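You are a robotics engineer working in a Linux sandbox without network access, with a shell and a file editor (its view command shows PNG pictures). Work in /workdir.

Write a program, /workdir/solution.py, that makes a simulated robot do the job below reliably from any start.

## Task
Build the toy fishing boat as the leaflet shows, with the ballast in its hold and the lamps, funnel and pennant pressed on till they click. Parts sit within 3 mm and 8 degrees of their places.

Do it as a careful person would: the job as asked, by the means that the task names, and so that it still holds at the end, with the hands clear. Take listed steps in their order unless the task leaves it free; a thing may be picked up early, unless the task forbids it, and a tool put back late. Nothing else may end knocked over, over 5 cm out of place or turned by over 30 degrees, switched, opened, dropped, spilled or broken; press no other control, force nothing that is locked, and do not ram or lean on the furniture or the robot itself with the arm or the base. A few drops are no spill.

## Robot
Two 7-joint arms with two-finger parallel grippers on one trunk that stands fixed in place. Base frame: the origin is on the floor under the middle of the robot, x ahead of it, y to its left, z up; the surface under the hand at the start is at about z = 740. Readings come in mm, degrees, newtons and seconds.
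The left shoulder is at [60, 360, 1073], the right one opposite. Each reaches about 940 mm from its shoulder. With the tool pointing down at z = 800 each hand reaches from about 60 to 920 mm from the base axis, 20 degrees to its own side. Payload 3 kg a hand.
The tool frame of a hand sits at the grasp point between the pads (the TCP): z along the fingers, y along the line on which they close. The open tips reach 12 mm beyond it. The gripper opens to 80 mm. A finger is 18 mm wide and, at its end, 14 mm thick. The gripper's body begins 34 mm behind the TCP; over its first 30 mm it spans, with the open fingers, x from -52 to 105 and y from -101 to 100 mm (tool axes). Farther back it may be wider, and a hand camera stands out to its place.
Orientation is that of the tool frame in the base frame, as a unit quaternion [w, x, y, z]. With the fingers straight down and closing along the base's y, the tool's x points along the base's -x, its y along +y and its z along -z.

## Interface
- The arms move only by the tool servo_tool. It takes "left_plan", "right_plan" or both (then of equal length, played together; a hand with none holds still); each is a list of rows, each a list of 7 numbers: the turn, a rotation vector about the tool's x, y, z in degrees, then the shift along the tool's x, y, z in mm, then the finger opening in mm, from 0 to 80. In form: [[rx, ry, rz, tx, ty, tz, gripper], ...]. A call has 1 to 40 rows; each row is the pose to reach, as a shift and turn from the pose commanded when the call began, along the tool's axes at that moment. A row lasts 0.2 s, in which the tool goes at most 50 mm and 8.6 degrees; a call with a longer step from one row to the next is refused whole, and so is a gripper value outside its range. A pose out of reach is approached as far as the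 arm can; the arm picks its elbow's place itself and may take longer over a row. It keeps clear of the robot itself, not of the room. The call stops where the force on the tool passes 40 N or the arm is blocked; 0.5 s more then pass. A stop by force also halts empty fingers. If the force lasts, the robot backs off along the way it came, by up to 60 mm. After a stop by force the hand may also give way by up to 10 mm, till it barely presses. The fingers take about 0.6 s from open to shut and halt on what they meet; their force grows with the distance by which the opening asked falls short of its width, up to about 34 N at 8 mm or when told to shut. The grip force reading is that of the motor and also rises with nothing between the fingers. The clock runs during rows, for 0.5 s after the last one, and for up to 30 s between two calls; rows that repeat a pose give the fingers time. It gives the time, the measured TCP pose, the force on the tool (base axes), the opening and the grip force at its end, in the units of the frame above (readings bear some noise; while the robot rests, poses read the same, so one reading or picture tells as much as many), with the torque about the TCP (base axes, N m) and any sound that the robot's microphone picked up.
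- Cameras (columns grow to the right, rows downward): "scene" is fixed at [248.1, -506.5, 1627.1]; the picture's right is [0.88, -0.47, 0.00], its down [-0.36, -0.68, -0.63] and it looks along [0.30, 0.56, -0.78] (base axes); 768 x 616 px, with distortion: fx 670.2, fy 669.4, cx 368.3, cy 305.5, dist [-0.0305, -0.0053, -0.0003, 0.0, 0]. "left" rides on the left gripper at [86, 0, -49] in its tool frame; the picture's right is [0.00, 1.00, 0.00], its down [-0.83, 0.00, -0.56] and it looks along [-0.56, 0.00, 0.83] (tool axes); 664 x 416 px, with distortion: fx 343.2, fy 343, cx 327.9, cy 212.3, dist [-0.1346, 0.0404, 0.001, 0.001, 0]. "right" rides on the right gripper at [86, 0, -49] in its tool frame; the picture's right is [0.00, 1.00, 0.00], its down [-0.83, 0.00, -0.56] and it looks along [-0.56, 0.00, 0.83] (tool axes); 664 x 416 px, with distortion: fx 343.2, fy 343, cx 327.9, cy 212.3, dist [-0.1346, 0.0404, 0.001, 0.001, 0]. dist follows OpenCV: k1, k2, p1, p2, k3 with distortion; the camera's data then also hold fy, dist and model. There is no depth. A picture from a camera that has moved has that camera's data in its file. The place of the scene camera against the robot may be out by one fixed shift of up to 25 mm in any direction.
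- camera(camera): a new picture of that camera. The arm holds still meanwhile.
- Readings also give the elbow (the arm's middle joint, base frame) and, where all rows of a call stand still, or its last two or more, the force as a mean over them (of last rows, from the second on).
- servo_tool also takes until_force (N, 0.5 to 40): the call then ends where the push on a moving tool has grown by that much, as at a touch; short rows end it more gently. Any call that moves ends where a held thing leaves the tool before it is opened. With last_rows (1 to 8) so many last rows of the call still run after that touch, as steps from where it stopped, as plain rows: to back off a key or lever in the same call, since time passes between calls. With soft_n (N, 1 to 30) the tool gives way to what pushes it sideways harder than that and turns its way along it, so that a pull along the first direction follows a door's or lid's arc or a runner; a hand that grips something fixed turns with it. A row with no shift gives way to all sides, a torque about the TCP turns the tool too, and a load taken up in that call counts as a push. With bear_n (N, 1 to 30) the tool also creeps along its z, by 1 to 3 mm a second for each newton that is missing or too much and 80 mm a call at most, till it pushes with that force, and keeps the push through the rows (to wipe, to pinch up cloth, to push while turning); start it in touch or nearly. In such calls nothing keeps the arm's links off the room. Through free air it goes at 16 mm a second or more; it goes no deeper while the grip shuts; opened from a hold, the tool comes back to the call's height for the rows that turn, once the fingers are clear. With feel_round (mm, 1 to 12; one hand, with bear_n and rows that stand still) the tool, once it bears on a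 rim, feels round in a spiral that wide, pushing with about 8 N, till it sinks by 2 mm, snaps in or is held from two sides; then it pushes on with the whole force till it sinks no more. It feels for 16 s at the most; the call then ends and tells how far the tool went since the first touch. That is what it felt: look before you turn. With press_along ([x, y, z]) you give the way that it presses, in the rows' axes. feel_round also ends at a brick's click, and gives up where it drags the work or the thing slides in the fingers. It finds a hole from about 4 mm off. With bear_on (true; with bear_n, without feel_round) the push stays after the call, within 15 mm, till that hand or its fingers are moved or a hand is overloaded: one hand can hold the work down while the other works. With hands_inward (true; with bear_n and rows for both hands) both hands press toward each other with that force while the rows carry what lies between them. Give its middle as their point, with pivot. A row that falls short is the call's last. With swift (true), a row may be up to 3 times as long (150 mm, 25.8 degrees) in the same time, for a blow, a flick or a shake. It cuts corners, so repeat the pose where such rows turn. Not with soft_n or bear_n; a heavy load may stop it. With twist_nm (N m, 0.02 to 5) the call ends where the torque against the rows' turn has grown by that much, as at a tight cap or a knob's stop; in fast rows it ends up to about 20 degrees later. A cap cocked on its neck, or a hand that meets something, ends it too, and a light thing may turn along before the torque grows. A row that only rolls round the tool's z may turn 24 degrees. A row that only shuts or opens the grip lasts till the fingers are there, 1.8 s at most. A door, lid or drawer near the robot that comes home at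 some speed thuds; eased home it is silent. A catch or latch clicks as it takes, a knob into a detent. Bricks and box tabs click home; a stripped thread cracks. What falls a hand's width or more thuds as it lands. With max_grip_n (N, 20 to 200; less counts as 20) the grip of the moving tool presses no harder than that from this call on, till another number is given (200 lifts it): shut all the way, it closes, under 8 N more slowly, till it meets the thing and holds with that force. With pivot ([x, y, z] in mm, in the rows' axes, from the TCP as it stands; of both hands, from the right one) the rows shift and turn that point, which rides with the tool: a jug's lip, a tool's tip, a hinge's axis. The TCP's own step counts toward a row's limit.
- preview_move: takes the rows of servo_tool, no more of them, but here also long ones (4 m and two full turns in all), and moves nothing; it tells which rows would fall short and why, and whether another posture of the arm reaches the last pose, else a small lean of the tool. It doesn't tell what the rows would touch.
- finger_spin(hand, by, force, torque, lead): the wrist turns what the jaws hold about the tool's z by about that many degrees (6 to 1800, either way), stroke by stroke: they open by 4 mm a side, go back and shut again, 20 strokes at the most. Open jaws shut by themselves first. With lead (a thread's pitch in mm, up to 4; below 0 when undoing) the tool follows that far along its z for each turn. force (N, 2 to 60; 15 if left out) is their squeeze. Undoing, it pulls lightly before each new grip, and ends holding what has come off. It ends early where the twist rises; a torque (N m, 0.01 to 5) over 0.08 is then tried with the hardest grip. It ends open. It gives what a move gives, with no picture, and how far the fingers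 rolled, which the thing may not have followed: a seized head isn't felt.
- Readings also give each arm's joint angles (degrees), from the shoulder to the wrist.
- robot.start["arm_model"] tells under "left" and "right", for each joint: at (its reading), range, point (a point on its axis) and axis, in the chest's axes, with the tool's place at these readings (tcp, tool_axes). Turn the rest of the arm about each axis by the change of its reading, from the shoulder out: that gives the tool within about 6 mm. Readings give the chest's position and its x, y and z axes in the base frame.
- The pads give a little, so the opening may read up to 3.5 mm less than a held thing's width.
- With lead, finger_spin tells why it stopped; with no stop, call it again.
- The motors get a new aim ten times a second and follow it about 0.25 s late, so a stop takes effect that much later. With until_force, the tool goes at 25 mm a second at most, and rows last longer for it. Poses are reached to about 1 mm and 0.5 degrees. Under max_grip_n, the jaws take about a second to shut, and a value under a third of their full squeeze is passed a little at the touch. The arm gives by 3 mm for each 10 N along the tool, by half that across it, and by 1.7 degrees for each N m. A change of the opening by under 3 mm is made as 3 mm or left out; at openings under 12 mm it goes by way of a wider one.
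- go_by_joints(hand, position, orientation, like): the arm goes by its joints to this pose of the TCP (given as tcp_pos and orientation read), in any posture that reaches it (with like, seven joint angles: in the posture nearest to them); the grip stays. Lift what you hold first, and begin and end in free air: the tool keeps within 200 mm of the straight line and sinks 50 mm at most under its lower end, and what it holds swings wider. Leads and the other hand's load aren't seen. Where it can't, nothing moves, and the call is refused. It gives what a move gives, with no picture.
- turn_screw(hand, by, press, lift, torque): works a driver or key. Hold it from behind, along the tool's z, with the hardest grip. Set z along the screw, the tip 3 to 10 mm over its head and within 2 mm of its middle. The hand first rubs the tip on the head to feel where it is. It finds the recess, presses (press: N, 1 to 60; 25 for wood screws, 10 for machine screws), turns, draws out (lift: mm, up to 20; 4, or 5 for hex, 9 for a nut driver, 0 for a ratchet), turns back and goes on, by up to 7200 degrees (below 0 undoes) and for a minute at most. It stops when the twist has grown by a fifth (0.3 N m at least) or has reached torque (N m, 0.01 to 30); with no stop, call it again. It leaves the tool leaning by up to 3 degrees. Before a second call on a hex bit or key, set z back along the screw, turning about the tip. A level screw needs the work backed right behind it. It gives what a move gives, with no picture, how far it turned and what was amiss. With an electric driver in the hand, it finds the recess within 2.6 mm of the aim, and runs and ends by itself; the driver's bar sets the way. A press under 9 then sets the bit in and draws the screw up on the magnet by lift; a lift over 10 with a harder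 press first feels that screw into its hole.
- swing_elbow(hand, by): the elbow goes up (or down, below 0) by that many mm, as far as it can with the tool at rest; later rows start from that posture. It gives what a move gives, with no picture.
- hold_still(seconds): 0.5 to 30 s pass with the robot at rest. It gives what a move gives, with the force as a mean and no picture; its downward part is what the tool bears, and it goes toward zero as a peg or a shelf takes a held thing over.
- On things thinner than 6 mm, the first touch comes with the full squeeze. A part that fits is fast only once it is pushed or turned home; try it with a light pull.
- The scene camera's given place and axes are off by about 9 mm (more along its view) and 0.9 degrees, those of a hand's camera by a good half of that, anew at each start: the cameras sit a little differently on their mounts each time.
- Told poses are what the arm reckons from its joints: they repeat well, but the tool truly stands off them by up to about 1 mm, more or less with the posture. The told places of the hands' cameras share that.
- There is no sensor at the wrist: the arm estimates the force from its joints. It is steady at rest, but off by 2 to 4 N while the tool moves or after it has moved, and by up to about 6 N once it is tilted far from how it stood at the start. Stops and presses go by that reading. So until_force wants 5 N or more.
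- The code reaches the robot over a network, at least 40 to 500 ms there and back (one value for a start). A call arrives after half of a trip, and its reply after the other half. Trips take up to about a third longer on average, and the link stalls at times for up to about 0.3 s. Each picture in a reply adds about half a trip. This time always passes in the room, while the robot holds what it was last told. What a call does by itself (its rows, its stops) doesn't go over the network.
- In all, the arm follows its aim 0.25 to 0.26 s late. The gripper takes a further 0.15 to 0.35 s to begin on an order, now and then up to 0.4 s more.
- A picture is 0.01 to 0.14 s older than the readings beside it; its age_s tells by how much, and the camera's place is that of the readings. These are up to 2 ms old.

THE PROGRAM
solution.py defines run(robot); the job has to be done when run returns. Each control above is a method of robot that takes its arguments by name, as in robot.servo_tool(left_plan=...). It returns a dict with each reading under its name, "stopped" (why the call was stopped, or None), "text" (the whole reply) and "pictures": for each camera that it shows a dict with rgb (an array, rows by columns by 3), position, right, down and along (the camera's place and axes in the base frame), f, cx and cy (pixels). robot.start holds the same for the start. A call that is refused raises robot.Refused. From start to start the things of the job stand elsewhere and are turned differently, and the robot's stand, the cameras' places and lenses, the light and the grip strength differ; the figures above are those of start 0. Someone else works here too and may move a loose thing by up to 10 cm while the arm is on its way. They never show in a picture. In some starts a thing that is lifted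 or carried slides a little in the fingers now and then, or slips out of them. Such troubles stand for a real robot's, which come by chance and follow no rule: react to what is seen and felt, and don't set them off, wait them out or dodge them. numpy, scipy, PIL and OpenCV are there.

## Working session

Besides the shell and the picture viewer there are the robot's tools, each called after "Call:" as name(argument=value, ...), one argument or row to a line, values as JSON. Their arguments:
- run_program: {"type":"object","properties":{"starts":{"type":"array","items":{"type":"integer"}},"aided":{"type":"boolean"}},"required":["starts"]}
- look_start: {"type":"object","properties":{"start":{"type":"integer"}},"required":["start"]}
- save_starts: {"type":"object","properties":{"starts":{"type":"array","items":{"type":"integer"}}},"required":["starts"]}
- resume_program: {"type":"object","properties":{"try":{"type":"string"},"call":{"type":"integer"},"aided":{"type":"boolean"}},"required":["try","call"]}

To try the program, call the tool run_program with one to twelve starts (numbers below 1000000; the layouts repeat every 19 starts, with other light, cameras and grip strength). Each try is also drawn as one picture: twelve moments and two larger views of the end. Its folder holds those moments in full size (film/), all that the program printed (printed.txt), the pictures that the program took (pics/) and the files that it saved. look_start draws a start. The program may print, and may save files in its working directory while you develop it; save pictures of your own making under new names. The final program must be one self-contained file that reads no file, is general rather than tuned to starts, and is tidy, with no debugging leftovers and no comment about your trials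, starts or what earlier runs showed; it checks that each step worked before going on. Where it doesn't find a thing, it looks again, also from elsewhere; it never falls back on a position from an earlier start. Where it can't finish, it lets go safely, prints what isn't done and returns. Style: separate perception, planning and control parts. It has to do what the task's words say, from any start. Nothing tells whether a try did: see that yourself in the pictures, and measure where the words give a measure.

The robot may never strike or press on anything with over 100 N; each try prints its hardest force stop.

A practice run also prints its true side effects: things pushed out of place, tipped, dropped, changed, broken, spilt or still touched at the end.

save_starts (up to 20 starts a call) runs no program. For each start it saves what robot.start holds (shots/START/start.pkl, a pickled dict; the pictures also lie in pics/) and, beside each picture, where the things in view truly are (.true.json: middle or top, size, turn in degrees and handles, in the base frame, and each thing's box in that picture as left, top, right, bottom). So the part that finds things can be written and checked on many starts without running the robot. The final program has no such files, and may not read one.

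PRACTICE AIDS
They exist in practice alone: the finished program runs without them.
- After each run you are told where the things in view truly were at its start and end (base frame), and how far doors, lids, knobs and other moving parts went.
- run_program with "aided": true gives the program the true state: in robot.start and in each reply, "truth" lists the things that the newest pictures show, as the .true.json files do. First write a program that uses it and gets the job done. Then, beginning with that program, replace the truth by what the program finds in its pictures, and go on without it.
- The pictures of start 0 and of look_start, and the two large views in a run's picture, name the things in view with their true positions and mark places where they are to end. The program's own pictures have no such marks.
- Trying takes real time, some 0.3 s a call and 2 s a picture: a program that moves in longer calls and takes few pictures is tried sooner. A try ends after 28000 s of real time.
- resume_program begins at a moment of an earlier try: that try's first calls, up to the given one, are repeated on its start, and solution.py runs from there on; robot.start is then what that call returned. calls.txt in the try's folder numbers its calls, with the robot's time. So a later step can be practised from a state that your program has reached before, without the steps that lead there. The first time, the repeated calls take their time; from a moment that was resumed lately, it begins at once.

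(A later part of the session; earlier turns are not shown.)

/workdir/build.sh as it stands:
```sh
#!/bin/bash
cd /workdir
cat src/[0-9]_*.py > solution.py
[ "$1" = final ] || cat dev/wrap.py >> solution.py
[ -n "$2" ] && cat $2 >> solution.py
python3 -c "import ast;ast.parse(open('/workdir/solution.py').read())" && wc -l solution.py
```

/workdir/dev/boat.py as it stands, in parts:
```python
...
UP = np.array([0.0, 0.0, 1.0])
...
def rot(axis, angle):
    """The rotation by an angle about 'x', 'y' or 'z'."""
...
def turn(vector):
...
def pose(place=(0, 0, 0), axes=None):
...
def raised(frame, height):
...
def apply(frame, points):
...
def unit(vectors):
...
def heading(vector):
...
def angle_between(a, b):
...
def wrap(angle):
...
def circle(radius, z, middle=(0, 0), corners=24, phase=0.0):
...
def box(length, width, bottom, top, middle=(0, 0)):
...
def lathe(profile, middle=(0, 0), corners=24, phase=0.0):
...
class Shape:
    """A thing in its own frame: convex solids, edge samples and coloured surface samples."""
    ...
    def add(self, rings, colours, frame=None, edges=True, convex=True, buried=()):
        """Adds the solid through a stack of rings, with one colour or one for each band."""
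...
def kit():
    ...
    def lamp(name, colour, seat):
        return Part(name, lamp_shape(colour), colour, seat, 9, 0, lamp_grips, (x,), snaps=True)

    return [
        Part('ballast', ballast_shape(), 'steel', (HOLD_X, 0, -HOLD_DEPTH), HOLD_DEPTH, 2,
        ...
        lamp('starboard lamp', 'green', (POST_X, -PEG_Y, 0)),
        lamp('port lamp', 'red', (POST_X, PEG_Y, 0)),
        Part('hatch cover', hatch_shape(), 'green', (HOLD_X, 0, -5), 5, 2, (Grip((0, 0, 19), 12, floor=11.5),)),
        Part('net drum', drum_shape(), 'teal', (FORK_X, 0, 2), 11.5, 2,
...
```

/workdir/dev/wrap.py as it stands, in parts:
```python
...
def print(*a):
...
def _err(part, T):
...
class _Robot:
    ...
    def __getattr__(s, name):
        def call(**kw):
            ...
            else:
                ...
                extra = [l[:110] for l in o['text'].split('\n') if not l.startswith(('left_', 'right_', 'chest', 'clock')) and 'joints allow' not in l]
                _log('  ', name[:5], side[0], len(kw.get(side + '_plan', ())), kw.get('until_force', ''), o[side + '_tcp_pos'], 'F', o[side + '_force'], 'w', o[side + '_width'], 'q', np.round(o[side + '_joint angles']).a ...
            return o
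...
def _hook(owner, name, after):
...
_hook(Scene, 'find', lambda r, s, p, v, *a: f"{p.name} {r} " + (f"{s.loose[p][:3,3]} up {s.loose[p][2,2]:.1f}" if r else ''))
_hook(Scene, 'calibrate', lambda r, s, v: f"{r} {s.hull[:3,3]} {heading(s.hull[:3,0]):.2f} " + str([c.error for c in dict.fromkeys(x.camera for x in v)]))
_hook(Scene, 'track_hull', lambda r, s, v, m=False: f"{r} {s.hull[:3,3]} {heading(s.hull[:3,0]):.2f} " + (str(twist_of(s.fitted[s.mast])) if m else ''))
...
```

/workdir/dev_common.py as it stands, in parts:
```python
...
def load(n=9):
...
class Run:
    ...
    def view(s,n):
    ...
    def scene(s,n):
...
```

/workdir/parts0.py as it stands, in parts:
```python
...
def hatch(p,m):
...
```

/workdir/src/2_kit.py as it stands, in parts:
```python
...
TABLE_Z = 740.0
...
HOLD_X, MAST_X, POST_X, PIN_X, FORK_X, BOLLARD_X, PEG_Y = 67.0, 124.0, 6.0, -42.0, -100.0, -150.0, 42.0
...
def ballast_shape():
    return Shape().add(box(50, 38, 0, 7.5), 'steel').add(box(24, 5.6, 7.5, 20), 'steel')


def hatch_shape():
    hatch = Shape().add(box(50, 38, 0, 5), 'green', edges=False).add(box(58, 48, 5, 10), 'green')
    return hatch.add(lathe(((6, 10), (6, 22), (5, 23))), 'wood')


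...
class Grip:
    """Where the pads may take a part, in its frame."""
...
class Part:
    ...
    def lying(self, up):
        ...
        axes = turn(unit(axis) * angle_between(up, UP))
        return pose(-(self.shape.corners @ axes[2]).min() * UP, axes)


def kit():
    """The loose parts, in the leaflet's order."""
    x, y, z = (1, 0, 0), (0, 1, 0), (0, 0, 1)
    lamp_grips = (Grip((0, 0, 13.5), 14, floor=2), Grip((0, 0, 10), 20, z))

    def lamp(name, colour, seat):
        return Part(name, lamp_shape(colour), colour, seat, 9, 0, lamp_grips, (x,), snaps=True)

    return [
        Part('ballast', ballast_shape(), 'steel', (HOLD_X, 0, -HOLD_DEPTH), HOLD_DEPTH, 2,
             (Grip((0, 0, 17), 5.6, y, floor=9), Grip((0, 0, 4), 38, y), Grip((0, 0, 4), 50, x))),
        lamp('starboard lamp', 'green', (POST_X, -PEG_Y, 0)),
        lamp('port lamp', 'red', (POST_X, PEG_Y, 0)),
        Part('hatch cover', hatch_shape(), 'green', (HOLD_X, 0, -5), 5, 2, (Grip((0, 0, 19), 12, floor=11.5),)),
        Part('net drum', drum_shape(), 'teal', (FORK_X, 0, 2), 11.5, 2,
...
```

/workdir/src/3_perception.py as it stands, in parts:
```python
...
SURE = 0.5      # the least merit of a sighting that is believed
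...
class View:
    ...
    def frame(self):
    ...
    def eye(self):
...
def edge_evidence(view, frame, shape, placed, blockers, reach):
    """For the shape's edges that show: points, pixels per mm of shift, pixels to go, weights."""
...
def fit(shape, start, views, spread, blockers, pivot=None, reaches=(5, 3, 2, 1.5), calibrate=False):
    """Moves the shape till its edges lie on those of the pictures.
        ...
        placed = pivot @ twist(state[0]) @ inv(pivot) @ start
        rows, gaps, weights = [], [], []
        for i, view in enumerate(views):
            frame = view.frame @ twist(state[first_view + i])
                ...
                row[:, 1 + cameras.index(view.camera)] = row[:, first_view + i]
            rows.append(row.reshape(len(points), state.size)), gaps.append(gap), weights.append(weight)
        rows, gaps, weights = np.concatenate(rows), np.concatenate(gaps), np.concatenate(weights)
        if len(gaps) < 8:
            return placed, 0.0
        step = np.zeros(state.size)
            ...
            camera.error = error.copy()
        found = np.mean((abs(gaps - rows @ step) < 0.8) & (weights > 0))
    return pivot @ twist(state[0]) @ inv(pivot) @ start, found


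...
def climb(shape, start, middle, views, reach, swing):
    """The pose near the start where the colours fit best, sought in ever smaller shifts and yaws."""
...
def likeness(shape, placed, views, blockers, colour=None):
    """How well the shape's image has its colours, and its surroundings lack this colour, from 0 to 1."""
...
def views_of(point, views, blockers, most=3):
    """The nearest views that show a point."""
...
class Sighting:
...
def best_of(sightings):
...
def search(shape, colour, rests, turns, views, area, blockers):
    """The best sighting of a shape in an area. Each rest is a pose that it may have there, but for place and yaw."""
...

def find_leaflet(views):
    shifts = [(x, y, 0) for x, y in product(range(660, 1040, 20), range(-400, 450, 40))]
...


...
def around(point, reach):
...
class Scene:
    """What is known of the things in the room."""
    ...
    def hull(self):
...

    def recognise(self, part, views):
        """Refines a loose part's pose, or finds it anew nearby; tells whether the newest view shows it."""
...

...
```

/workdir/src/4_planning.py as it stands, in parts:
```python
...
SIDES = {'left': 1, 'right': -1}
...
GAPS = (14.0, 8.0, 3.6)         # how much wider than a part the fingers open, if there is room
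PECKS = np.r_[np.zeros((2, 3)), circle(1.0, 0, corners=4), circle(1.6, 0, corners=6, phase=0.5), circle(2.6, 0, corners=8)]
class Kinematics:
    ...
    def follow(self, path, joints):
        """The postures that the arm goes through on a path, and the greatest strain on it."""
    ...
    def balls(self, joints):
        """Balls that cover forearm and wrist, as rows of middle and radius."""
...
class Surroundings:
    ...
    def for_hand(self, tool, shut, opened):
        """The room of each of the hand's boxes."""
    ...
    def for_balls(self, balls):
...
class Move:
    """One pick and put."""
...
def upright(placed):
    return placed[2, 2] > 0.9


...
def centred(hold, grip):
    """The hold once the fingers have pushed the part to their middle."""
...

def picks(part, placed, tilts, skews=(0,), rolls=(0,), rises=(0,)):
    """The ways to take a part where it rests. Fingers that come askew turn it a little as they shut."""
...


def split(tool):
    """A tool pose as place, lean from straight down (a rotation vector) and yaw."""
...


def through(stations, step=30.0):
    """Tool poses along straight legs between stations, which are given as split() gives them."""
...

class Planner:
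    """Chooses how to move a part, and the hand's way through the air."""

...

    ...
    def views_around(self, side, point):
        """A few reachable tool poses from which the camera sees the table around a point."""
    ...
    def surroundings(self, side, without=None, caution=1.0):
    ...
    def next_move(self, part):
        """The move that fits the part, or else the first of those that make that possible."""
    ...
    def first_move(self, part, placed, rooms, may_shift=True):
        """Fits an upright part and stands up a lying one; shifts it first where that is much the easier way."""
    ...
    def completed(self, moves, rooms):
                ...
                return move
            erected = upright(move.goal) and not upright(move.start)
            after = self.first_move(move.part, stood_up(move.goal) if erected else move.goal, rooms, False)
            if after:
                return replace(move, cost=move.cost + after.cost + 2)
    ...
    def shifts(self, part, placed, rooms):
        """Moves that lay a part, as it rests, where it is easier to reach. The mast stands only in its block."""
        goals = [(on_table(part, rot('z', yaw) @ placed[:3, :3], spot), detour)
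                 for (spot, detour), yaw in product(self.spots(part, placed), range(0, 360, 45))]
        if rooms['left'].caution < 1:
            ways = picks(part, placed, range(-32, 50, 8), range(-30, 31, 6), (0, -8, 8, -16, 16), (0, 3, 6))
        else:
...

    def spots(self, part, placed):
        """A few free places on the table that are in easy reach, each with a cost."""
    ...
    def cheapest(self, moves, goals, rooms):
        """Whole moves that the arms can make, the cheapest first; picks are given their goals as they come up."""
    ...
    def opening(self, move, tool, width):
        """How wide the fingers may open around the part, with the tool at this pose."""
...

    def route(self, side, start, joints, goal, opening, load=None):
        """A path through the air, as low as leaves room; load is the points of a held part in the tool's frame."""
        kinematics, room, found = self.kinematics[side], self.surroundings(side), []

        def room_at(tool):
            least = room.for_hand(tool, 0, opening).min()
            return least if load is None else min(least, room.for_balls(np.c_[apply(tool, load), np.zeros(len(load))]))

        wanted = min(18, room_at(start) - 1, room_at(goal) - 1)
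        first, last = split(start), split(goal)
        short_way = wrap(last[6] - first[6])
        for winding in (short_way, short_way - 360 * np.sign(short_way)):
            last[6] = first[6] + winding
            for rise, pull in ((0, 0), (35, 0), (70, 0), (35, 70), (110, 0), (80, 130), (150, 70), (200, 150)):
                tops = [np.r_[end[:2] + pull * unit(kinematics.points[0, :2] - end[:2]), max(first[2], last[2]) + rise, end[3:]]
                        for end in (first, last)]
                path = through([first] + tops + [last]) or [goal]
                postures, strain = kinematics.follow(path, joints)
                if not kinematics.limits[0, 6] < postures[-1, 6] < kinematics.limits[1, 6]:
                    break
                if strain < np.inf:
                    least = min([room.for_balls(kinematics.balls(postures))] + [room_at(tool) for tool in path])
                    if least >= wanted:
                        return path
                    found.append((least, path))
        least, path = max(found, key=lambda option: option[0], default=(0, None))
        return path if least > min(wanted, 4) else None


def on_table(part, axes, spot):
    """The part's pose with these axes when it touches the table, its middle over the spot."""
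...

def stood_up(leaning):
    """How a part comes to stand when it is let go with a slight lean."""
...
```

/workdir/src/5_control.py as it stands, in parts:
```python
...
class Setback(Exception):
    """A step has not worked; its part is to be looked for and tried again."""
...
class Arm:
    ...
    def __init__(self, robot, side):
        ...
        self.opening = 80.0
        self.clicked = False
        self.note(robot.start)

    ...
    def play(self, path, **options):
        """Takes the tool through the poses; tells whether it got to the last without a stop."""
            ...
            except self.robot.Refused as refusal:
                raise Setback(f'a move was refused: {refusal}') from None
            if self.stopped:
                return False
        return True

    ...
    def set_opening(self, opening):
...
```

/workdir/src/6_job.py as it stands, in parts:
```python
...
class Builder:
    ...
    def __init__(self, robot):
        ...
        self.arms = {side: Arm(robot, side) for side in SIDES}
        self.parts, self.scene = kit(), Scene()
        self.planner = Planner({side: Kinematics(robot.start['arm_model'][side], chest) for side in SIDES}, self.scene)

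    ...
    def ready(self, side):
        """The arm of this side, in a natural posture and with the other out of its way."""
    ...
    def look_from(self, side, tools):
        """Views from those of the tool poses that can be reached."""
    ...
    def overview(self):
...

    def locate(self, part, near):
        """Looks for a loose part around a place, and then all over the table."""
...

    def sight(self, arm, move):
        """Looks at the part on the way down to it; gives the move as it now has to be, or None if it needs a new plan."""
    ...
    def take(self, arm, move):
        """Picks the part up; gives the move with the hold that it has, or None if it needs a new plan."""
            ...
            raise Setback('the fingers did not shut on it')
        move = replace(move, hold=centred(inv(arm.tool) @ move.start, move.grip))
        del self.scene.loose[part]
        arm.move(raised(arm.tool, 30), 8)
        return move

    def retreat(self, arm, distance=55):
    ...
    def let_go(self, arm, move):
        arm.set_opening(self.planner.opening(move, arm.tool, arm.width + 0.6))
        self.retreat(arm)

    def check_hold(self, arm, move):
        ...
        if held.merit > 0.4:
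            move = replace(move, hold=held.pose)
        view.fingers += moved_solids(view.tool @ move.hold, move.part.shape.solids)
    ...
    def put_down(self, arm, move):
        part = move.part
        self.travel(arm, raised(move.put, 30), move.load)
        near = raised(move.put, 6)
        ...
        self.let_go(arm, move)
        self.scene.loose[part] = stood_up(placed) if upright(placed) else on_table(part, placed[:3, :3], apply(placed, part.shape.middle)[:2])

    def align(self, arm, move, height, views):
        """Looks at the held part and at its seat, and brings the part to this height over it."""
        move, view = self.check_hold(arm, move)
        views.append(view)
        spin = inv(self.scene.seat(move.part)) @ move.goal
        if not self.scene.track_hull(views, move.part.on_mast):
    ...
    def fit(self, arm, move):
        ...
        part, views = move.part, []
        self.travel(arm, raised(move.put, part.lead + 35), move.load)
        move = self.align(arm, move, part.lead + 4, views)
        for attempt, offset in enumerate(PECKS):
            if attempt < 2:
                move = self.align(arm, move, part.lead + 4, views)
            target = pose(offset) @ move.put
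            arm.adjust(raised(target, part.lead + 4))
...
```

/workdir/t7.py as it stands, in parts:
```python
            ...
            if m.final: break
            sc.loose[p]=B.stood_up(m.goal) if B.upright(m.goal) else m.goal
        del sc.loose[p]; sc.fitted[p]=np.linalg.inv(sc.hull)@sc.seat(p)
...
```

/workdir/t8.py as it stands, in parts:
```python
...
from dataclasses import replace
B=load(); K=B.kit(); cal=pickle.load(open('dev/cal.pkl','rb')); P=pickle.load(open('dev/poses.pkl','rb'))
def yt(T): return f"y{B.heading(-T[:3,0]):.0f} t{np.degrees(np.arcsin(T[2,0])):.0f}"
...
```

View /workdir/v/a.png

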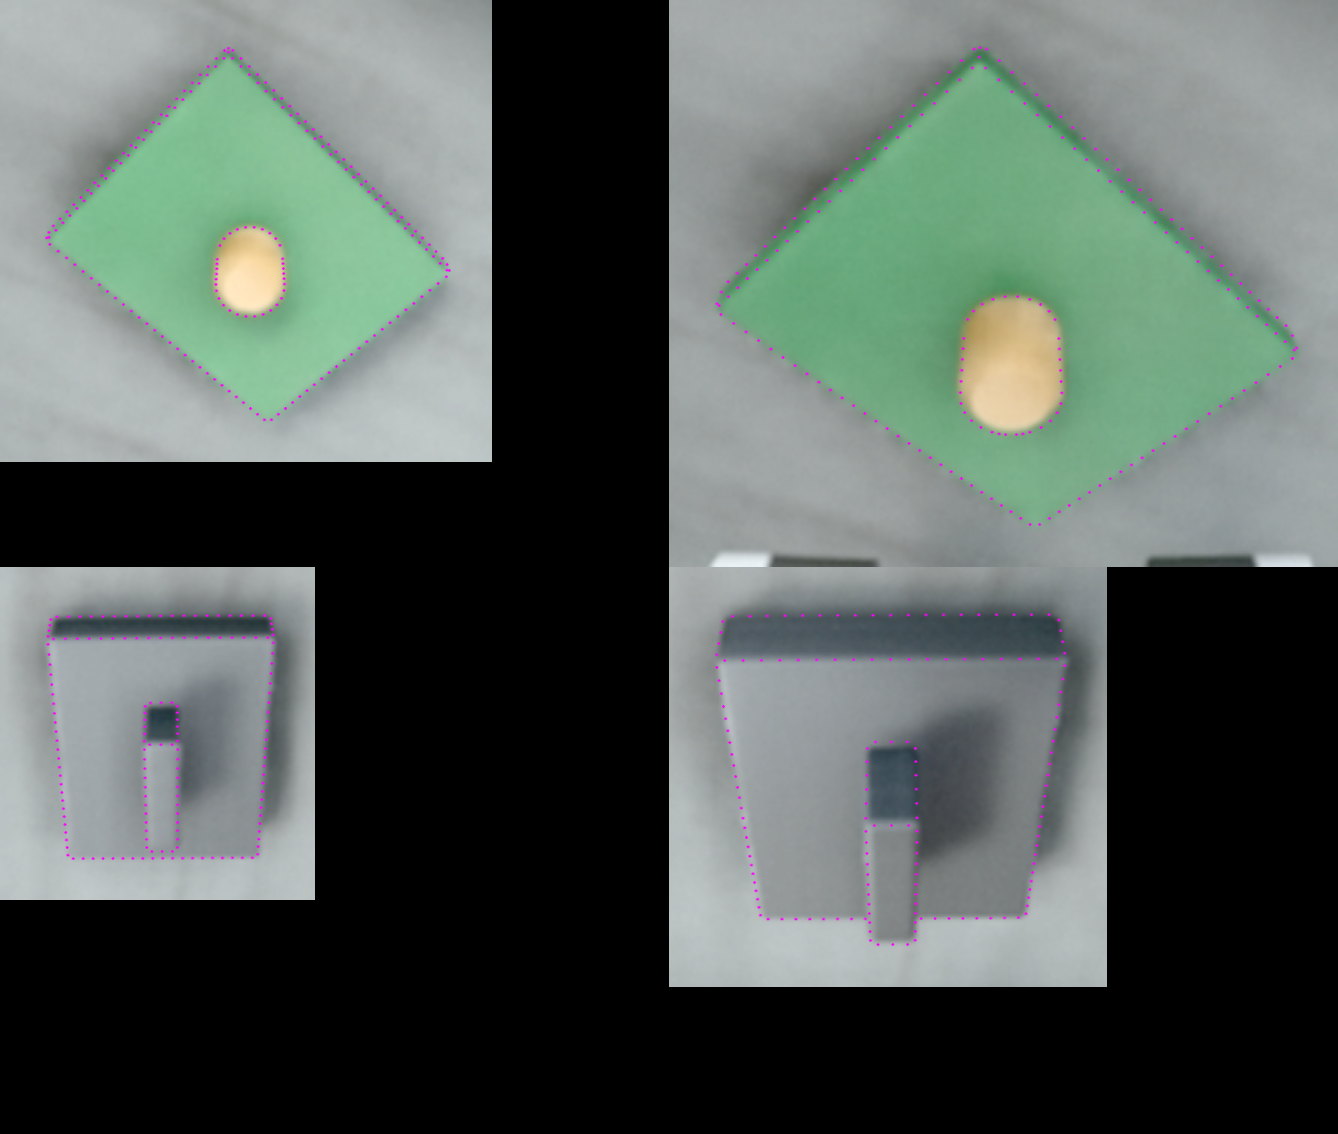

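```bash
cd /workdir && python3 - <<'E'
s=open('src/3_perception.py').read()
s=s.replace("rows, gaps, weights = [], [], []\n","rows, gaps, weights, allowed = [], [], [], []\n")
s=s.replace("""            rows.append(row.reshape(len(points), state.size)), gaps.append(gap), weights.append(weight)
        rows, gaps, weights = np.concatenate(rows), np.concatenate(gaps), np.concatenate(weights)
""","""            rows.append(row.reshape(len(points), state.size)), gaps.append(gap), weights.append(weight)
            allowed.append(np.maximum(0.8, 0.4 * norm(slopes, axis=1)))
        rows, gaps, weights, allowed = map(np.concatenate, (rows, gaps, weights, allowed))
""")
s=s.replace("(abs(gaps - rows @ step) < 0.8)","(abs(gaps - rows @ step) < allowed)")
open('src/3_perception.py','w').write(s)
E
cat > t9.py <<'E'
from dev_common import *
B=load(); P=pickle.load(open('dev/poses.pkl','rb')); R=Run(B,'015')
def score(shape,T,V):
    T,f=B.fit(shape,T,V,(3,3,1,.3,.3,5),[],reaches=(5,3,2,2,2)); g=[];w=[]
    for v in V:
        _,sl,gap,wt=B.edge_evidence(v,v.frame,shape,T,[],3); g.append(gap/np.linalg.norm(sl,axis=1)); w.append(wt)
    g=np.concatenate(g);w=np.concatenate(w); return round(float(np.minimum(abs(g),.6)@w/w.sum()),3),T[:3,3].round(2)
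V=[R.view(161),R.view(163)]; T=R.scene(163).loose[R.K['hatch cover']]
for lo,hi in ((5,10),(5,9),(6,10),(6,9),(4,8),(5,8),(7,10),(7,11)):
    sh=B.Shape().add(B.box(50,38,0,lo),'green',edges=False).add(B.box(58,48,lo,hi),'green').add(B.lathe(((6,hi),(6,22),(5,23))),'wood'); print(lo,hi,score(sh,T,V))
V=[R.view(49),R.view(51)]; T=R.scene(51).loose[R.K['ballast']]
for h,w,l in ((7.5,5.6,24),(8,6,24),(8,5.6,24),(7,6,24),(8,6,23),(8,6,22)):
    print(h,w,l,score(B.Shape().add(B.box(50,38,0,h),'steel').add(B.box(l,w,h,20),'steel'),T,V))
E
python3 t9.py
```

```text
5 10 (0.308, array([460.75,  55.02, 740.73]))
5 9 (0.288, array([460.64,  54.99, 741.49]))
6 10 (0.303, array([460.75,  55.04, 740.67]))
6 9 (0.298, array([460.52,  54.94, 741.35]))
4 8 (0.321, array([460.2 ,  54.77, 741.3 ]))
5 8 (0.328, array([460.17,  54.49, 740.52]))
7 10 (0.312, array([460.66,  54.98, 740.55]))
7 11 (0.281, array([460.84,  55.09, 739.85]))
7.5 5.6 24 (0.176, array([ 593.25, -213.64,  740.04]))
8 6 24 (0.168, array([ 593.21, -213.6 ,  739.55]))
8 5.6 24 (0.173, array([ 593.23, -213.58,  739.54]))
7 6 24 (0.201, array([ 593.21, -213.56,  740.48]))
8 6 23 (0.171, array([ 593.21, -213.6 ,  739.55]))
8 6 22 (0.181, array([ 593.21, -213.59,  739.54]))
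```

```bash
cd /workdir && python3 - <<'E'
s=open('src/2_kit.py').read()
s=s.replace("return Shape().add(box(50, 38, 0, 7.5), 'steel').add(box(24, 5.6, 7.5, 20), 'steel')","return Shape().add(box(50, 38, 0, 7.8), 'steel').add(box(24, 5.8, 7.8, 20), 'steel')")
s=s.replace("Grip((0, 0, 17), 5.6, y, floor=9)","Grip((0, 0, 17), 5.8, y, floor=8.5)")
s=s.replace("""add(box(50, 38, 0, 5), 'green', edges=False).add(box(58, 48, 5, 10), 'green')
    return hatch.add(lathe(((6, 10), (6, 22), (5, 23))), 'wood')""","""add(box(50, 38, 0, 7), 'green').add(box(58, 48, 7, 11), 'green')
    return hatch.add(lathe(((6, 11), (6, 22), (5, 23))), 'wood')""")
s=s.replace("(HOLD_X, 0, -5), 5, 2, (Grip((0, 0, 19), 12, floor=11.5),)),","(HOLD_X, 0, -7), 7, 2,\n             (Grip((0, 0, 19), 12, floor=11), Grip((0, 0, 9), 48, y), Grip((0, 0, 9), 58, x))),")
open('src/2_kit.py','w').write(s)

s=open('src/4_planning.py').read()
a=s.index("def picks("); b=s.index("def split(")
s=s[:a]+'''def closing_lines(grip, placed, fine):
    """The lines on which the fingers may shut at a grip, both ways round, if they are level enough."""
    axis = placed[:3, :3] @ (grip.across or grip.around)
    if grip.across:
        lines = [axis, -axis]
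    else:
        first = placed[:3, 0] if abs(axis[2]) > 0.99 else unit(np.cross(axis, UP))
        lines = [turn(angle * axis) @ first for angle in np.arange(0, 360, 7.5 if fine else 15)]
    return [line for line in lines if abs(line[2]) < 0.65]


def picks(part, placed, tilts, skews=(0,), rises=(0,), fine=False):
    """The ways to take a part where it rests. Fingers that come askew turn it a little as they shut."""
    bottom = max(apply(placed, part.shape.corners)[:, 2].min(), TABLE_Z)
    for rank, grip in enumerate(part.grips):
        point, lines = apply(placed, grip.point), closing_lines(grip, placed, fine)
        floors = [(UP, point[2] - bottom)] + [(placed[:3, 2], grip.point[2] - grip.floor)] * upright(placed)
        all_round = not grip.across and abs(placed[2, :3] @ grip.around) > 0.9
        for line, tilt, skew, rise in product(lines, tilts, (0,) if all_round else skews, rises):
            up = unit(UP - line * line[2])
            axes = np.array([np.cross(up, line), line, -up]).T @ rot('y', tilt)
            tips = (9, (grip.width + GAPS[1]) / 2 + 14, 12)
            lift = rise + max(0, *((1.5 + abs(normal @ axes) @ tips - room) / (normal @ up) for normal, room in floors))
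            skew /= 2 if grip.across else 1
            if lift * abs(up @ axes[:, 2]) < 10 and lift * abs(up @ axes[:, 0]) < 7.2:
                start = pose(point, rot('z', skew)) @ pose(-point) @ placed
                hold = inv(pose(point + lift * up, axes)) @ placed
                span = (grip.width + 18 * np.sin(np.radians(abs(skew)))) / np.cos(np.radians(skew))
                cost = 0.3 * rank + 5 * abs(line[2]) + abs(skew) / 8 + rise / 3
                yield from ((Move(side, part, grip, span, hold, start, cost), tilt) for side in SIDES)


'''+s[b:]
s=s.replace("return placed[2, 2] > 0.9","return bool(placed[2, 2] > 0.85)")
s=s.replace("picks(part, placed, range(-32, 50, 8), range(-30, 31, 6), (0, -8, 8, -16, 16), (0, 3, 6))","picks(part, placed, range(-32, 50, 8), range(-30, 31, 6), (0, 3, 6), fine=True)")
s=s.replace('''        goals = [(on_table(part, rot('z', yaw) @ placed[:3, :3], spot), detour)
                 for (spot, detour), yaw in product(self.spots(part, placed), range(0, 360, 45))]
''','''        goals = self.layings(part, placed)
''')
s=s.replace('''    def spots(self''','''    def layings(self, part, placed):
        """Poses on the table in which the part has about the same side up as now, each with a cost."""
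        axes = part.settled(placed)[:3, :3]
        return [(on_table(part, rot('z', yaw) @ axes, spot), detour)
                for (spot, detour), yaw in product(self.spots(part, placed), range(0, 360, 45))]

    def way_out(self, move, tool):
        """A move that puts a held part back on the table."""
        rooms = {move.side: self.surroundings(move.side, caution=0.3)}
        moves = [replace(move, goal=goal, cost=cost, final=False) for goal, cost in self.layings(move.part, tool @ move.hold)]
        return next(self.cheapest(moves, None, rooms), None)

    def spots(self''',1)
a=s.index("    def route(self"); b=s.index("def on_table(")
s=s[:a]+'''    def route(self, side, start, joints, goal, opening, load=None):
        """A path through the air, as low as leaves room; load is the points of a held part in the tool's frame."""
        kinematics, room, found = self.kinematics[side], self.surroundings(side), []

        def room_at(tool):
            least = room.for_hand(tool, 0, opening).min()
            return least if load is None else min(least, room.for_balls(np.c_[apply(tool, load), np.zeros(len(load))]))

        wanted = min(18 if load is None else 11, room_at(start) - 1, room_at(goal) - 1)
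        first, last = split(start), split(goal)
        short_way = wrap(last[6] - first[6])
        for winding in (short_way, short_way - 360 * np.sign(short_way)):
            last[6] = first[6] + winding
            for stations in ways(first, last, kinematics.points[0], low=load is not None):
                path = through(stations) or [goal]
                postures, strain = kinematics.follow(path, joints)
                if not kinematics.limits[0, 6] < postures[-1, 6] < kinematics.limits[1, 6]:
                    break
                if strain < np.inf:
                    least = min([room.for_balls(kinematics.balls(postures))] + [room_at(tool) for tool in path])
                    if least >= wanted:
                        return path
                    found.append((least, path))
        least, path = max(found, key=lambda option: option[0], default=(0, None))
        return path if least > min(wanted, 3) else None


'''+s[b:]
s=s.replace('''class Planner:''','''def ways(first, last, shoulder, low):
    """Lists of stations between two, the lowest first. Low ways keep near the table till they have to climb."""
    def station(place, height, turned):
        return np.r_[place[:2], height, turned[3:]]

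    top, distance = max(first[2], last[2]), norm((first - last)[:2])
    for rise, stop in product((0, 25), (80, 130, 190)) if low and last[2] > first[2] + 25 else ():
        foot = last + (first - last) * min(stop / max(distance, 1), 1)
        yield [first, station(first, first[2] + rise, first), station(foot, first[2] + rise, last),
               station(foot, top + rise, last), station(last, top + rise, last), last]
    for rise, pull in ((0, 0), (20, 0), (40, 0), (70, 0), (35, 70), (110, 0), (80, 130), (150, 70), (200, 150)):
        tops = [station(end[:2] + pull * unit(shoulder[:2] - end[:2]), top + rise, end) for end in (first, last)]
        yield [first] + tops + [last]


class Planner:''',1)
a=s.index("def stood_up(")
s=s[:a].rstrip('\n')+'\n\n\n'
s=s.replace("""            erected = upright(move.goal) and not upright(move.start)
            after = self.first_move(move.part, stood_up(move.goal) if erected else move.goal, rooms, False)
""","""            after = self.first_move(move.part, move.part.settled(move.goal), rooms, False)
""")
open('src/4_planning.py','w').write(s)

s=open('src/2_kit.py').read()
s=s.replace('''        return pose(-(self.shape.corners @ axes[2]).min() * UP, axes)
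''','''        return pose(-(self.shape.corners @ axes[2]).min() * UP, axes)

    def settled(self, placed):
        """How it comes to rest on the table when it is let go in this pose."""
        up = placed[2, :3]
        ups = [rest[2, :3] for rest in self.rests]
        if self.turns == 0:
            ups = [rot('z', heading(up) - heading(other)) @ other for other in ups]
        nearest = placed[:3, :3] @ max(ups, key=lambda other: other @ up)
        axes = turn(unit(np.cross(nearest, UP)) * angle_between(nearest, UP)) @ placed[:3, :3]
        return on_table(self, axes, apply(placed, self.shape.middle)[:2])
''')
a=s.index("def kit():")
p=open('src/4_planning.py').read(); i=p.index("def on_table("); ot=p[i:]; open('src/4_planning.py','w').write(p[:i])
s=s[:a]+ot+s[a:]
open('src/2_kit.py','w').write(s)

s=open('src/3_perception.py').read()
s=s.replace('''    def recognise(self''','''    def find_fallen(self, part, views, area):
        """Searches an area for a part that may lie on the stand or the boat, too, and may lean."""
        blockers, found = self.blockers(part.shape), []
        tops = {TABLE_Z, self.hull[2, 3] - 45, self.hull[2, 3]}
        tops |= {self.hull[2, 3] + apply(placed, other.shape.corners)[:, 2].max()
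                 for other, placed in self.fitted.items() if other.name in ('deck house', 'roof')}
        for top in tops:
            level = search(part.shape, part.colour, [raised(rest, top) for rest in part.rests], part.turns, views, area, blockers)
            if level.merit > 0.1:
                found += [level, unlevel(part, level.pose, views, blockers)]
        best = best_of(found + [Sighting(np.eye(4))])
        if best.merit > SURE:
            self.loose[part] = best.pose
        return best.merit > SURE

    def recognise(self''',1)
s=s.replace('''def find_leaflet(''','''def unlevel(part, level, views, blockers):
    """The best sighting of a part that leans, from a level guess at its pose."""
    middle, found = apply(level, part.shape.middle), []
    near = views_of(middle, views, blockers, 4)
    for lean in np.r_[np.zeros((1, 3)), circle(18, 0, corners=6)]:
        placed = pose(middle + 0.2 * norm(lean) * UP, turn(lean)) @ pose(-middle) @ level
        for _ in range(2):
            placed, edges = fit(part.shape, placed, near, (6, 6, 6, 15, 15, 15), blockers,
                                pose(apply(placed, part.shape.middle)), (10, 6, 4, 2.5, 1.5))
        found.append(Sighting(placed, 0.92 * edges, likeness(part.shape, placed, near, blockers, part.colour)))
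    return best_of(found)


def find_leaflet(''',1)
open('src/3_perception.py','w').write(s)

s=open('src/6_job.py').read()
a=s.index("    def locate(self"); b=s.index("    def sight(self")
s=s[:a]+'''    def locate(self, part):
        """Looks for a loose part around the place where it last was, and then all over the table."""
        near = self.scene.loose.pop(part, self.last_seen.get(part))
        if near is not None:
            near = near[:3, 3]
            side = 'left' if near[1] > self.scene.hull[1, 3] / 2 else 'right'
            views = self.look_from(side, self.planner.views_around(side, near))
            if self.scene.find_fallen(part, views, around(near, 170)):
                return
        if not self.scene.find_fallen(part, self.overview(), Scene.AREA):
            raise Setback('it is not to be seen')

    # Handling

    def install(self, part):
        """Gets a part onto the boat, by as many moves as that takes; tells whether it is there."""
        setbacks, doubtful = 0, part not in self.scene.loose
        for _ in range(2 * self.TRIES):
            try:
                if doubtful:
                    self.locate(part)
                doubtful = False
                self.advance(part)
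            except Setback as setback:
                print(f'{part.name}: {setback}')
                setbacks, doubtful = setbacks + 1, True
            if part in self.scene.fitted or setbacks == self.TRIES:
                break
        return part in self.scene.fitted

    def advance(self, part):
        """Makes the part's next move; the hand is empty afterwards, whatever happens."""
        move = self.planner.next_move(part)
        if move is None:
            raise Setback('there is no way to take it')
        arm = self.ready(move.side)
        try:
            move = self.take(arm, move)
            if move:
                (self.fit if move.final else self.put_down)(arm, move)
        except Setback:
            if arm.held:
                self.get_rid(arm, arm.held)
            raise

    def get_rid(self, arm, move):
        """Empties the hand after a setback: a part that is still in it goes back on the table."""
        self.last_seen[move.part] = arm.tool @ move.hold
        if arm.width > move.grip.width - 4.5:
            way_out = self.planner.way_out(move, arm.tool)
            try:
                arm.move(raised(arm.tool, 15), 4)
                return self.put_down(arm, way_out or replace(move, goal=move.start))
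            except Setback:
                self.last_seen[move.part] = arm.tool @ move.hold
        arm.held = None
        arm.set_opening(move.span + GAPS[2])
        arm.play(line(arm.tool, raised(arm.tool, 40), 8))

'''+s[b:]
s=s.replace('''        move = replace(move, hold=centred(inv(arm.tool) @ move.start, move.grip))
        del self.scene.loose[part]
        arm.move(raised(arm.tool, 30), 8)
        return move
''','''        arm.held = move = replace(move, hold=centred(inv(arm.tool) @ move.start, move.grip))
        del self.scene.loose[part]
        arm.move(raised(arm.tool, 34 if part.name == 'mast' else 20), 6)
        return move
''')
s=s.replace('''        arm.set_opening(self.planner.opening(move, arm.tool, arm.width + 0.6))
''','''        arm.held, self.last_seen[move.part] = None, arm.tool @ move.hold
        arm.set_opening(self.planner.opening(move, arm.tool, arm.width + 0.6))
''')
s=s.replace('''        self.scene.loose[part] = stood_up(placed) if upright(placed) else on_table(part, placed[:3, :3], apply(placed, part.shape.middle)[:2])
''','''        self.scene.loose[part] = part.settled(placed)
''')
s=s.replace("raised(move.put, 30), move.load","raised(move.put, 20), move.load")
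s=s.replace("part.lead + 35), move.load","part.lead + 22), move.load")
s=s.replace('''            if attempt < 2:
                move = self.align(arm, move, part.lead + 4, views)
''','''            move = self.align(arm, move, part.lead + 4, views)
''').replace("for attempt, offset in enumerate(PECKS):","for offset in PECKS:")
s=s.replace("        views.append(view)\n        spin","        views[1:] = [view]\n        spin")
s=s.replace("            move = replace(move, hold=held.pose)","            arm.held = move = replace(move, hold=held.pose)")
s=s.replace("        self.parts, self.scene = kit(), Scene()\n","        self.parts, self.scene, self.last_seen = kit(), Scene(), {}\n")
open('src/6_job.py','w').write(s)
s=open('src/5_control.py').read()
s=s.replace("        self.clicked = False\n","        self.held = None            # the move whose part is in the fingers\n        self.clicked = False\n",1)
s=s.replace('''                raise Setback(f'a move was refused: {refusal}') from None
''','''                raise Setback(f'a move was refused: {refusal}') from None
            if self.held and (self.width < self.held.grip.width - 4.5 or 'left the tool' in (self.stopped or '')):
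                raise Setback('it has slipped out of the fingers')
''')
open('src/5_control.py','w').write(s)
s=open('dev/wrap.py').read()
s=s.replace(""".astype(int), *extra)""",""".astype(int), 'el', int(o[side + '_elbow'][1]), *extra)""")
s=s.replace("_hook(Scene, 'calibrate'","""_hook(Scene, 'find_fallen', lambda r, s, p, v, *a: f"{p.name} {r} " + (f"{s.loose[p][:3,3]} up {s.loose[p][2,:3]} {_err(p, s.loose[p])}" if r else ''))\n_hook(Scene, 'calibrate'""")
open('dev/wrap.py','w').write(s)
E
sed -i 's/B.stood_up(m.goal) if B.upright(m.goal) else m.goal/p.settled(m.goal)/' t7.py; python3 t7.py 2 15 | cut -c1-170; ./build.sh
```

```text
start 2 10829
   ballast   r 5.5 w6 [y93 t-12 > y90 t-12] 1.0s
   starboard r 8.9 w14 [y126 t40 > y90 t-30[ 520. -338.]] r 1.3 w14 [y30 t12 > y165 t12] 1.2s
   port lamp l 10.6 w20 [y-38 t15 > y7 t15[451. 391.]] l 6.4 w14 [y-83 t-29 > y-0 t49[452. 401.]] l 1.8 w14 [y15 t12 > y-30 t12] 3.4s
   hatch cov r 0.1 w12 [y-154 t0 > y45 t0] 0.3s
   net drum  l 1.3 w25 [y-153 t-0 > y0 t0] 0.3s
   lifebuoy  l 0.0 w36 [y-90 t0 > y-105 t0] 0.6s
   deck hous r 1.8 w52 [y50 t0 > y90 t-0] 0.3s
   funnel    l 11.1 w24 [y11 t-0 > y-79 t-0[446. 384.]] l 5.6 w24 [y-79 t46 > y-150 t-32[453. 403.]] l 1.7 w24 [y-165 t-12 > y-150 t-12] 2.8s
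   wheelhous l 1.7 w42 [y-64 t0 > y-90 t0] 0.6s
   roof      l 0.0 w50 [y1 t0 > y-90 t0] 0.1s
   roof lamp r 8.7 w14 [y43 t-0 > y178 t-0[ 580. -299.]] r 5.6 w14 [y178 t-29 > y0 t49[ 592. -299.]] r 1.1 w14 [y180 t0 > y75 t-0] 3.8s
   mast      r 0.0 w12 [y167 t0 > y-180 t-0] 0.6s
   lookout t r 0.0 w24 [y101 t0 > y-180 t-0] 0.7s
   pennant   r 10.3 w15 [y116 t-29 > y0 t50[ 493. -286.]] r 1.6 w15 [y52 t12 > y60 t12] 2.3s
start 15 10880
   ballast   r 7.6 w6 [y133 t24 > y-90 t24] 0.8s
   starboard r 13.4 w14 [y-6 t15 > y-6 t15[ 460. -372.]] l 10.0 w14 [y174 t46 > y-150 t-32[ 382. -160.]] l 0.5 w14 [y-150 t-0 > y-165 t-0] 3.4s
   port lamp r 21.2 w14 [y-161 t0 > y49 t0[443. 321.]] l 7.2 w14 [y-131 t-29 > y-0 t49[417. 364.]] l 2.7 w14 [y-0 t24 > y-45 t24] 14.9s
   hatch cov r 1.3 w12 [y32 t-12 > y90 t-12] 0.4s
   net drum  l 0.6 w64 [y-166 t0 > y-90 t-0] 0.2s
   lifebuoy  r 1.0 w36 [y1 t0 > y75 t0] 0.5s
   deck hous l 3.1 w52 [y-79 t-12 > y-90 t-12] 1.7s
   funnel    l 4.6 w24 [y-106 t-29 > y-0 t53[453. 364.]] l 1.7 w24 [y0 t12 > y-90 t12] 1.4s
   wheelhous l 1.4 w42 [y25 t0 > y-90 t-0] 0.4s
   roof      l 0.0 w50 [y-21 t0 > y-90 t-0] 0.1s
   roof lamp l 8.0 w14 [y-9 t0 > y-9 t0[615. 400.]] l 5.7 w14 [y171 t-29 > y0 t49[627. 399.]] l 0.4 w14 [y90 t-0 > y-30 t0] 2.6s
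   mast      r 0.0 w12 [y176 t0 > y180 t-0] 0.4s
   lookout t r 1.3 w24 [y136 t-12 > y-30 t-12] 0.5s
   pennant   r 10.1 w15 [y177 t-29 > y-0 t50[ 528. -288.]] r 1.4 w15 [y52 t12 > y60 t12] 1.6s
1801 solution.py
```

Call:
run_program(
  starts=[2,0,5],
  aided=true,
)

```text
start 2: the program ran to its end; ended at 1123 s after 657 calls; force stops 0; side effects: none; picture: runs/016_start2/film.png
truly, at the start (base frame, mm): ballast weight middle [543.0, -239.0, 750.0], turned -86.0 degrees; hatch cover middle [461.0, 56.0, 751.0], turned 71.0 degrees; deck house middle [371.0, 227.0, 752.0], turned -130.0 degrees; wheelhouse middle [615.0, 332.0, 753.0], turned -64.0 degrees; wheelhouse roof middle [694.0, 420.0, 744.0], turned -89.0 degrees; net drum middle [718.0, 221.0, 755.0], turned -64.0 degrees; toy lifebuoy middle [798.0, 337.0, 745.0], turned -75.0 degrees; mast middle [723.0, -178.0, 809.0], turned -103.0 degrees; lookout tub middle [761.0, -269.0, 747.0], turned -169.0 degrees; roof lamp middle [679.0, -249.0, 747.0], turned -138.0 degrees; port lamp middle [464.0, 150.0, 747.0], turned 50.0 degrees; starboard lamp middle [429.0, -15.0, 747.0], turned 126.0 degrees; ship funnel middle [784.0, 25.0, 752.0], turned 11.0 degrees; toy hull middle [610.0, 50.0, 809.0], turned -90.0 degrees; mast block middle [723.0, -178.0, 754.0], turned -103.0 degrees
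truly, at the end (base frame, mm): hatch cover middle [610.0, -16.0, 802.0], turned -90.0 degrees; deck house middle [611.0, 68.0, 809.0], turned -90.0 degrees; wheelhouse middle [611.0, 45.0, 834.0], turned -90.0 degrees; wheelhouse roof middle [610.0, 45.0, 851.0], turned -90.0 degrees; net drum middle [611.0, 151.0, 814.0], turned 90.0 degrees; mast middle [611.0, -73.0, 830.0], turned -172.0 degrees; lookout tub middle [761.0, -269.0, 747.0], turned -169.0 degrees; roof lamp middle [611.0, 45.0, 867.0], turned -70.0 degrees; port lamp middle [653.0, 45.0, 807.0], turned -41.0 degrees; starboard lamp middle [569.0, 45.0, 807.0], turned 91.0 degrees; ship funnel middle [611.0, 93.0, 840.0], turned 64.0 degrees; pennant middle [450.0, -194.0, 745.0], turned 27.0 degrees; toy hull middle [611.0, 51.0, 809.0], turned -90.0 degrees; mast block middle [723.0, -178.0, 754.0], turned -103.0 degrees; leaflet middle [929.0, 50.0, 873.0], turned -90.0 degrees
deck house: it has slipped out of the fingers
lookout tub: there is no free way
lookout tub: there is no free way
lookout tub: there is no free way
lookout tub: there is no free way
lookout tub: there is no free way
lookout tub: there is no free way
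lookout tub: there is no free way
lookout tub: there is no free way
lookout tub: there is no free way
Not done: the whole boat (there is no free way)
calls 657 pictures 122 clock 1122.4 real 776

start 0: the program ran to its end; ended at 1224 s after 774 calls; force stops 0; side effects: none; picture: runs/016_start0/film.png
truly, at the start (base frame, mm): ballast weight middle [717.0, -320.0, 750.0], turned 56.0 degrees; hatch cover middle [543.0, -148.0, 751.0], turned 68.0 degrees; deck house middle [468.0, 300.0, 752.0], turned 79.0 degrees; wheelhouse middle [679.0, 399.0, 753.0], turned 76.0 degrees; wheelhouse roof middle [468.0, 108.0, 744.0], turned -25.0 degrees; net drum middle [700.0, 325.0, 755.0], turned 121.0 degrees; toy lifebuoy middle [784.0, 209.0, 745.0], turned 125.0 degrees; mast middle [660.0, -197.0, 809.0], turned -61.0 degrees; lookout tub middle [453.0, -150.0, 747.0], turned -123.0 degrees; roof lamp middle [381.0, 26.0, 747.0], turned 42.0 degrees; port lamp middle [576.0, -337.0, 747.0], turned 30.0 degrees; starboard lamp middle [738.0, -99.0, 747.0], turned 138.0 degrees; ship funnel middle [805.0, 288.0, 752.0], turned 45.0 degrees; pennant middle [576.0, -271.0, 745.0], turned 109.0 degrees; toy hull middle [610.0, 100.0, 809.0], turned -90.0 degrees; mast block middle [660.0, -197.0, 754.0], turned -61.0 degrees
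truly, at the end (base frame, mm): hatch cover middle [610.0, 32.0, 802.0], turned 89.0 degrees; deck house middle [611.0, 116.0, 809.0], turned -90.0 degrees; wheelhouse middle [610.0, 93.0, 834.0], turned -90.0 degrees; wheelhouse roof middle [610.0, 93.0, 851.0], turned 90.0 degrees; net drum middle [611.0, 199.0, 814.0], turned -90.0 degrees; toy lifebuoy middle [611.0, 249.0, 802.0], turned 3.0 degrees; mast middle [660.0, -197.0, 809.0], turned -61.0 degrees; lookout tub middle [453.0, -150.0, 747.0], turned -123.0 degrees; roof lamp middle [611.0, 93.0, 868.0], turned 41.0 degrees; port lamp middle [653.0, 93.0, 807.0], turned -63.0 degrees; starboard lamp middle [569.0, 93.0, 807.0], turned 151.0 degrees; ship funnel middle [611.0, 141.0, 840.0], turned -67.0 degrees; pennant middle [576.0, -271.0, 745.0], turned 109.0 degrees; toy hull middle [611.0, 99.0, 809.0], turned -90.0 degrees; leaflet middle [943.0, 104.0, 873.0], turned -90.0 degrees; mast block middle [660.0, -197.0, 754.0], turned -61.0 degrees
hatch cover: it does not go onto its seat
roof lamp: it does not click
, line 1797, in run
    try: _run(_Robot(robot))
         ~~~~^^^^^^^^^^^^^^^
  File "solution.py", line 1732, in run
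    missing = [part.name for part in Builder(robot).build()]
                                     ~~~~~~~~~~~~~~~~~~~~^^
  File "solution.py", line 1508, in build
    if not self.install(part):
           ~~~~~~~~~~~~^^^^^^
  File "solution.py", line 1582, in install
    self.locate(part)
    ~~~~~~~~~~~^^^^^^
  File "solution.py", line 1569, in locate
    if self.scene.find_fallen(part, views, around(near, 170)):
       ~~~~~~~~~~~~~~~~~~~~~~^^^^^^^^^^^^^^^^^^^^^^^^^^^^^^^^
  File "solution.py", line 1771, in g
    t = _time.time(); r = f(*a, **k); m = after(r, *a, **k)
                          ~^^^^^^^^^
  File "solution.py", line 919, in find_fallen
    found += [level, unlevel(part, level.pose, views, blockers)]
                     ~~~~~~~^^^^^^^^^^^^^^^^^^^^^^^^^^^^^^^^^^^
  File "solution.py", line 792, in unlevel
    placed, edges = fit(part.shape, placed, near, (6, 6, 6, 15, 15, 15), blockers,
                    ~~~^^^^^^^^^^^^^^^^^^^^^^^^^^^^^^^^^^^^^^^^^^^^^^^^^^^^^^^^^^^
                        pose(apply(placed, part.shape.middle)), (10, 6, 4, 2.5, 1.5))
                        ^^^^^^^^^^^^^^^^^^^^^^^^^^^^^^^^^^^^^^^^^^^^^^^^^^^^^^^^^^^^^
  File "solution.py", line 640, in fit
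    rows, gaps, weights, allowed = map(np.concatenate, (rows, gaps, weights, allowed))
    ^^^^^^^^^^^^^^^^^^^^^^^^^^^^
ValueError: need at least one array to concatenate

calls 774 pictures 132 clock 1223.6 real 869

start 5: the program ran to its end; ended at 30 s after 18 calls; force stops 0; side effects: none; picture: runs/016_start5/film.png
truly, at the start (base frame, mm): ballast weight middle [710.0, -220.0, 750.0], turned -40.0 degrees; hatch cover middle [480.0, -234.0, 751.0], turned -172.0 degrees; deck house middle [526.0, 396.0, 752.0], turned 168.0 degrees; wheelhouse middle [416.0, 207.0, 753.0], turned 66.0 degrees; wheelhouse roof middle [726.0, 442.0, 744.0], turned 115.0 degrees; net drum middle [642.0, 495.0, 755.0], turned -146.0 degrees; toy lifebuoy middle [804.0, 175.0, 745.0], turned 16.0 degrees; mast middle [813.0, -106.0, 809.0], turned -118.0 degrees; lookout tub middle [639.0, -164.0, 747.0], turned 153.0 degrees; roof lamp middle [539.0, -124.0, 747.0], turned -105.0 degrees; port lamp middle [772.0, -5.0, 747.0], turned -71.0 degrees; starboard lamp middle [538.0, 260.0, 747.0], turned -34.0 degrees; ship funnel middle [694.0, -56.0, 752.0], turned 171.0 degrees; pennant middle [496.0, 144.0, 745.0], turned -102.0 degrees; toy hull middle [660.0, 150.0, 809.0], turned -90.0 degrees
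truly, at the end (base frame, mm): ballast weight middle [710.0, -220.0, 750.0], turned -40.0 degrees; hatch cover middle [480.0, -234.0, 751.0], turned -172.0 degrees; deck house middle [526.0, 396.0, 752.0], turned 168.0 degrees; wheelhouse middle [416.0, 207.0, 753.0], turned 66.0 degrees; wheelhouse roof middle [726.0, 442.0, 744.0], turned 115.0 degrees; net drum middle [642.0, 495.0, 755.0], turned -146.0 degrees; toy lifebuoy middle [804.0, 175.0, 745.0], turned 16.0 degrees; mast middle [813.0, -106.0, 809.0], turned -118.0 degrees; lookout tub middle [639.0, -164.0, 747.0], turned 153.0 degrees; roof lamp middle [539.0, -124.0, 747.0], turned -105.0 degrees; port lamp middle [772.0, -5.0, 747.0], turned -71.0 degrees; starboard lamp middle [538.0, 260.0, 747.0], turned -34.0 degrees; ship funnel middle [694.0, -56.0, 752.0], turned 171.0 degrees; pennant middle [496.0, 144.0, 745.0], turned -102.0 degrees; toy hull middle [660.0, 150.0, 809.0], turned -90.0 degrees
Not done: the whole boat (the hull is not to be seen)
calls 18 pictures 8 clock 30.1 real 23
```

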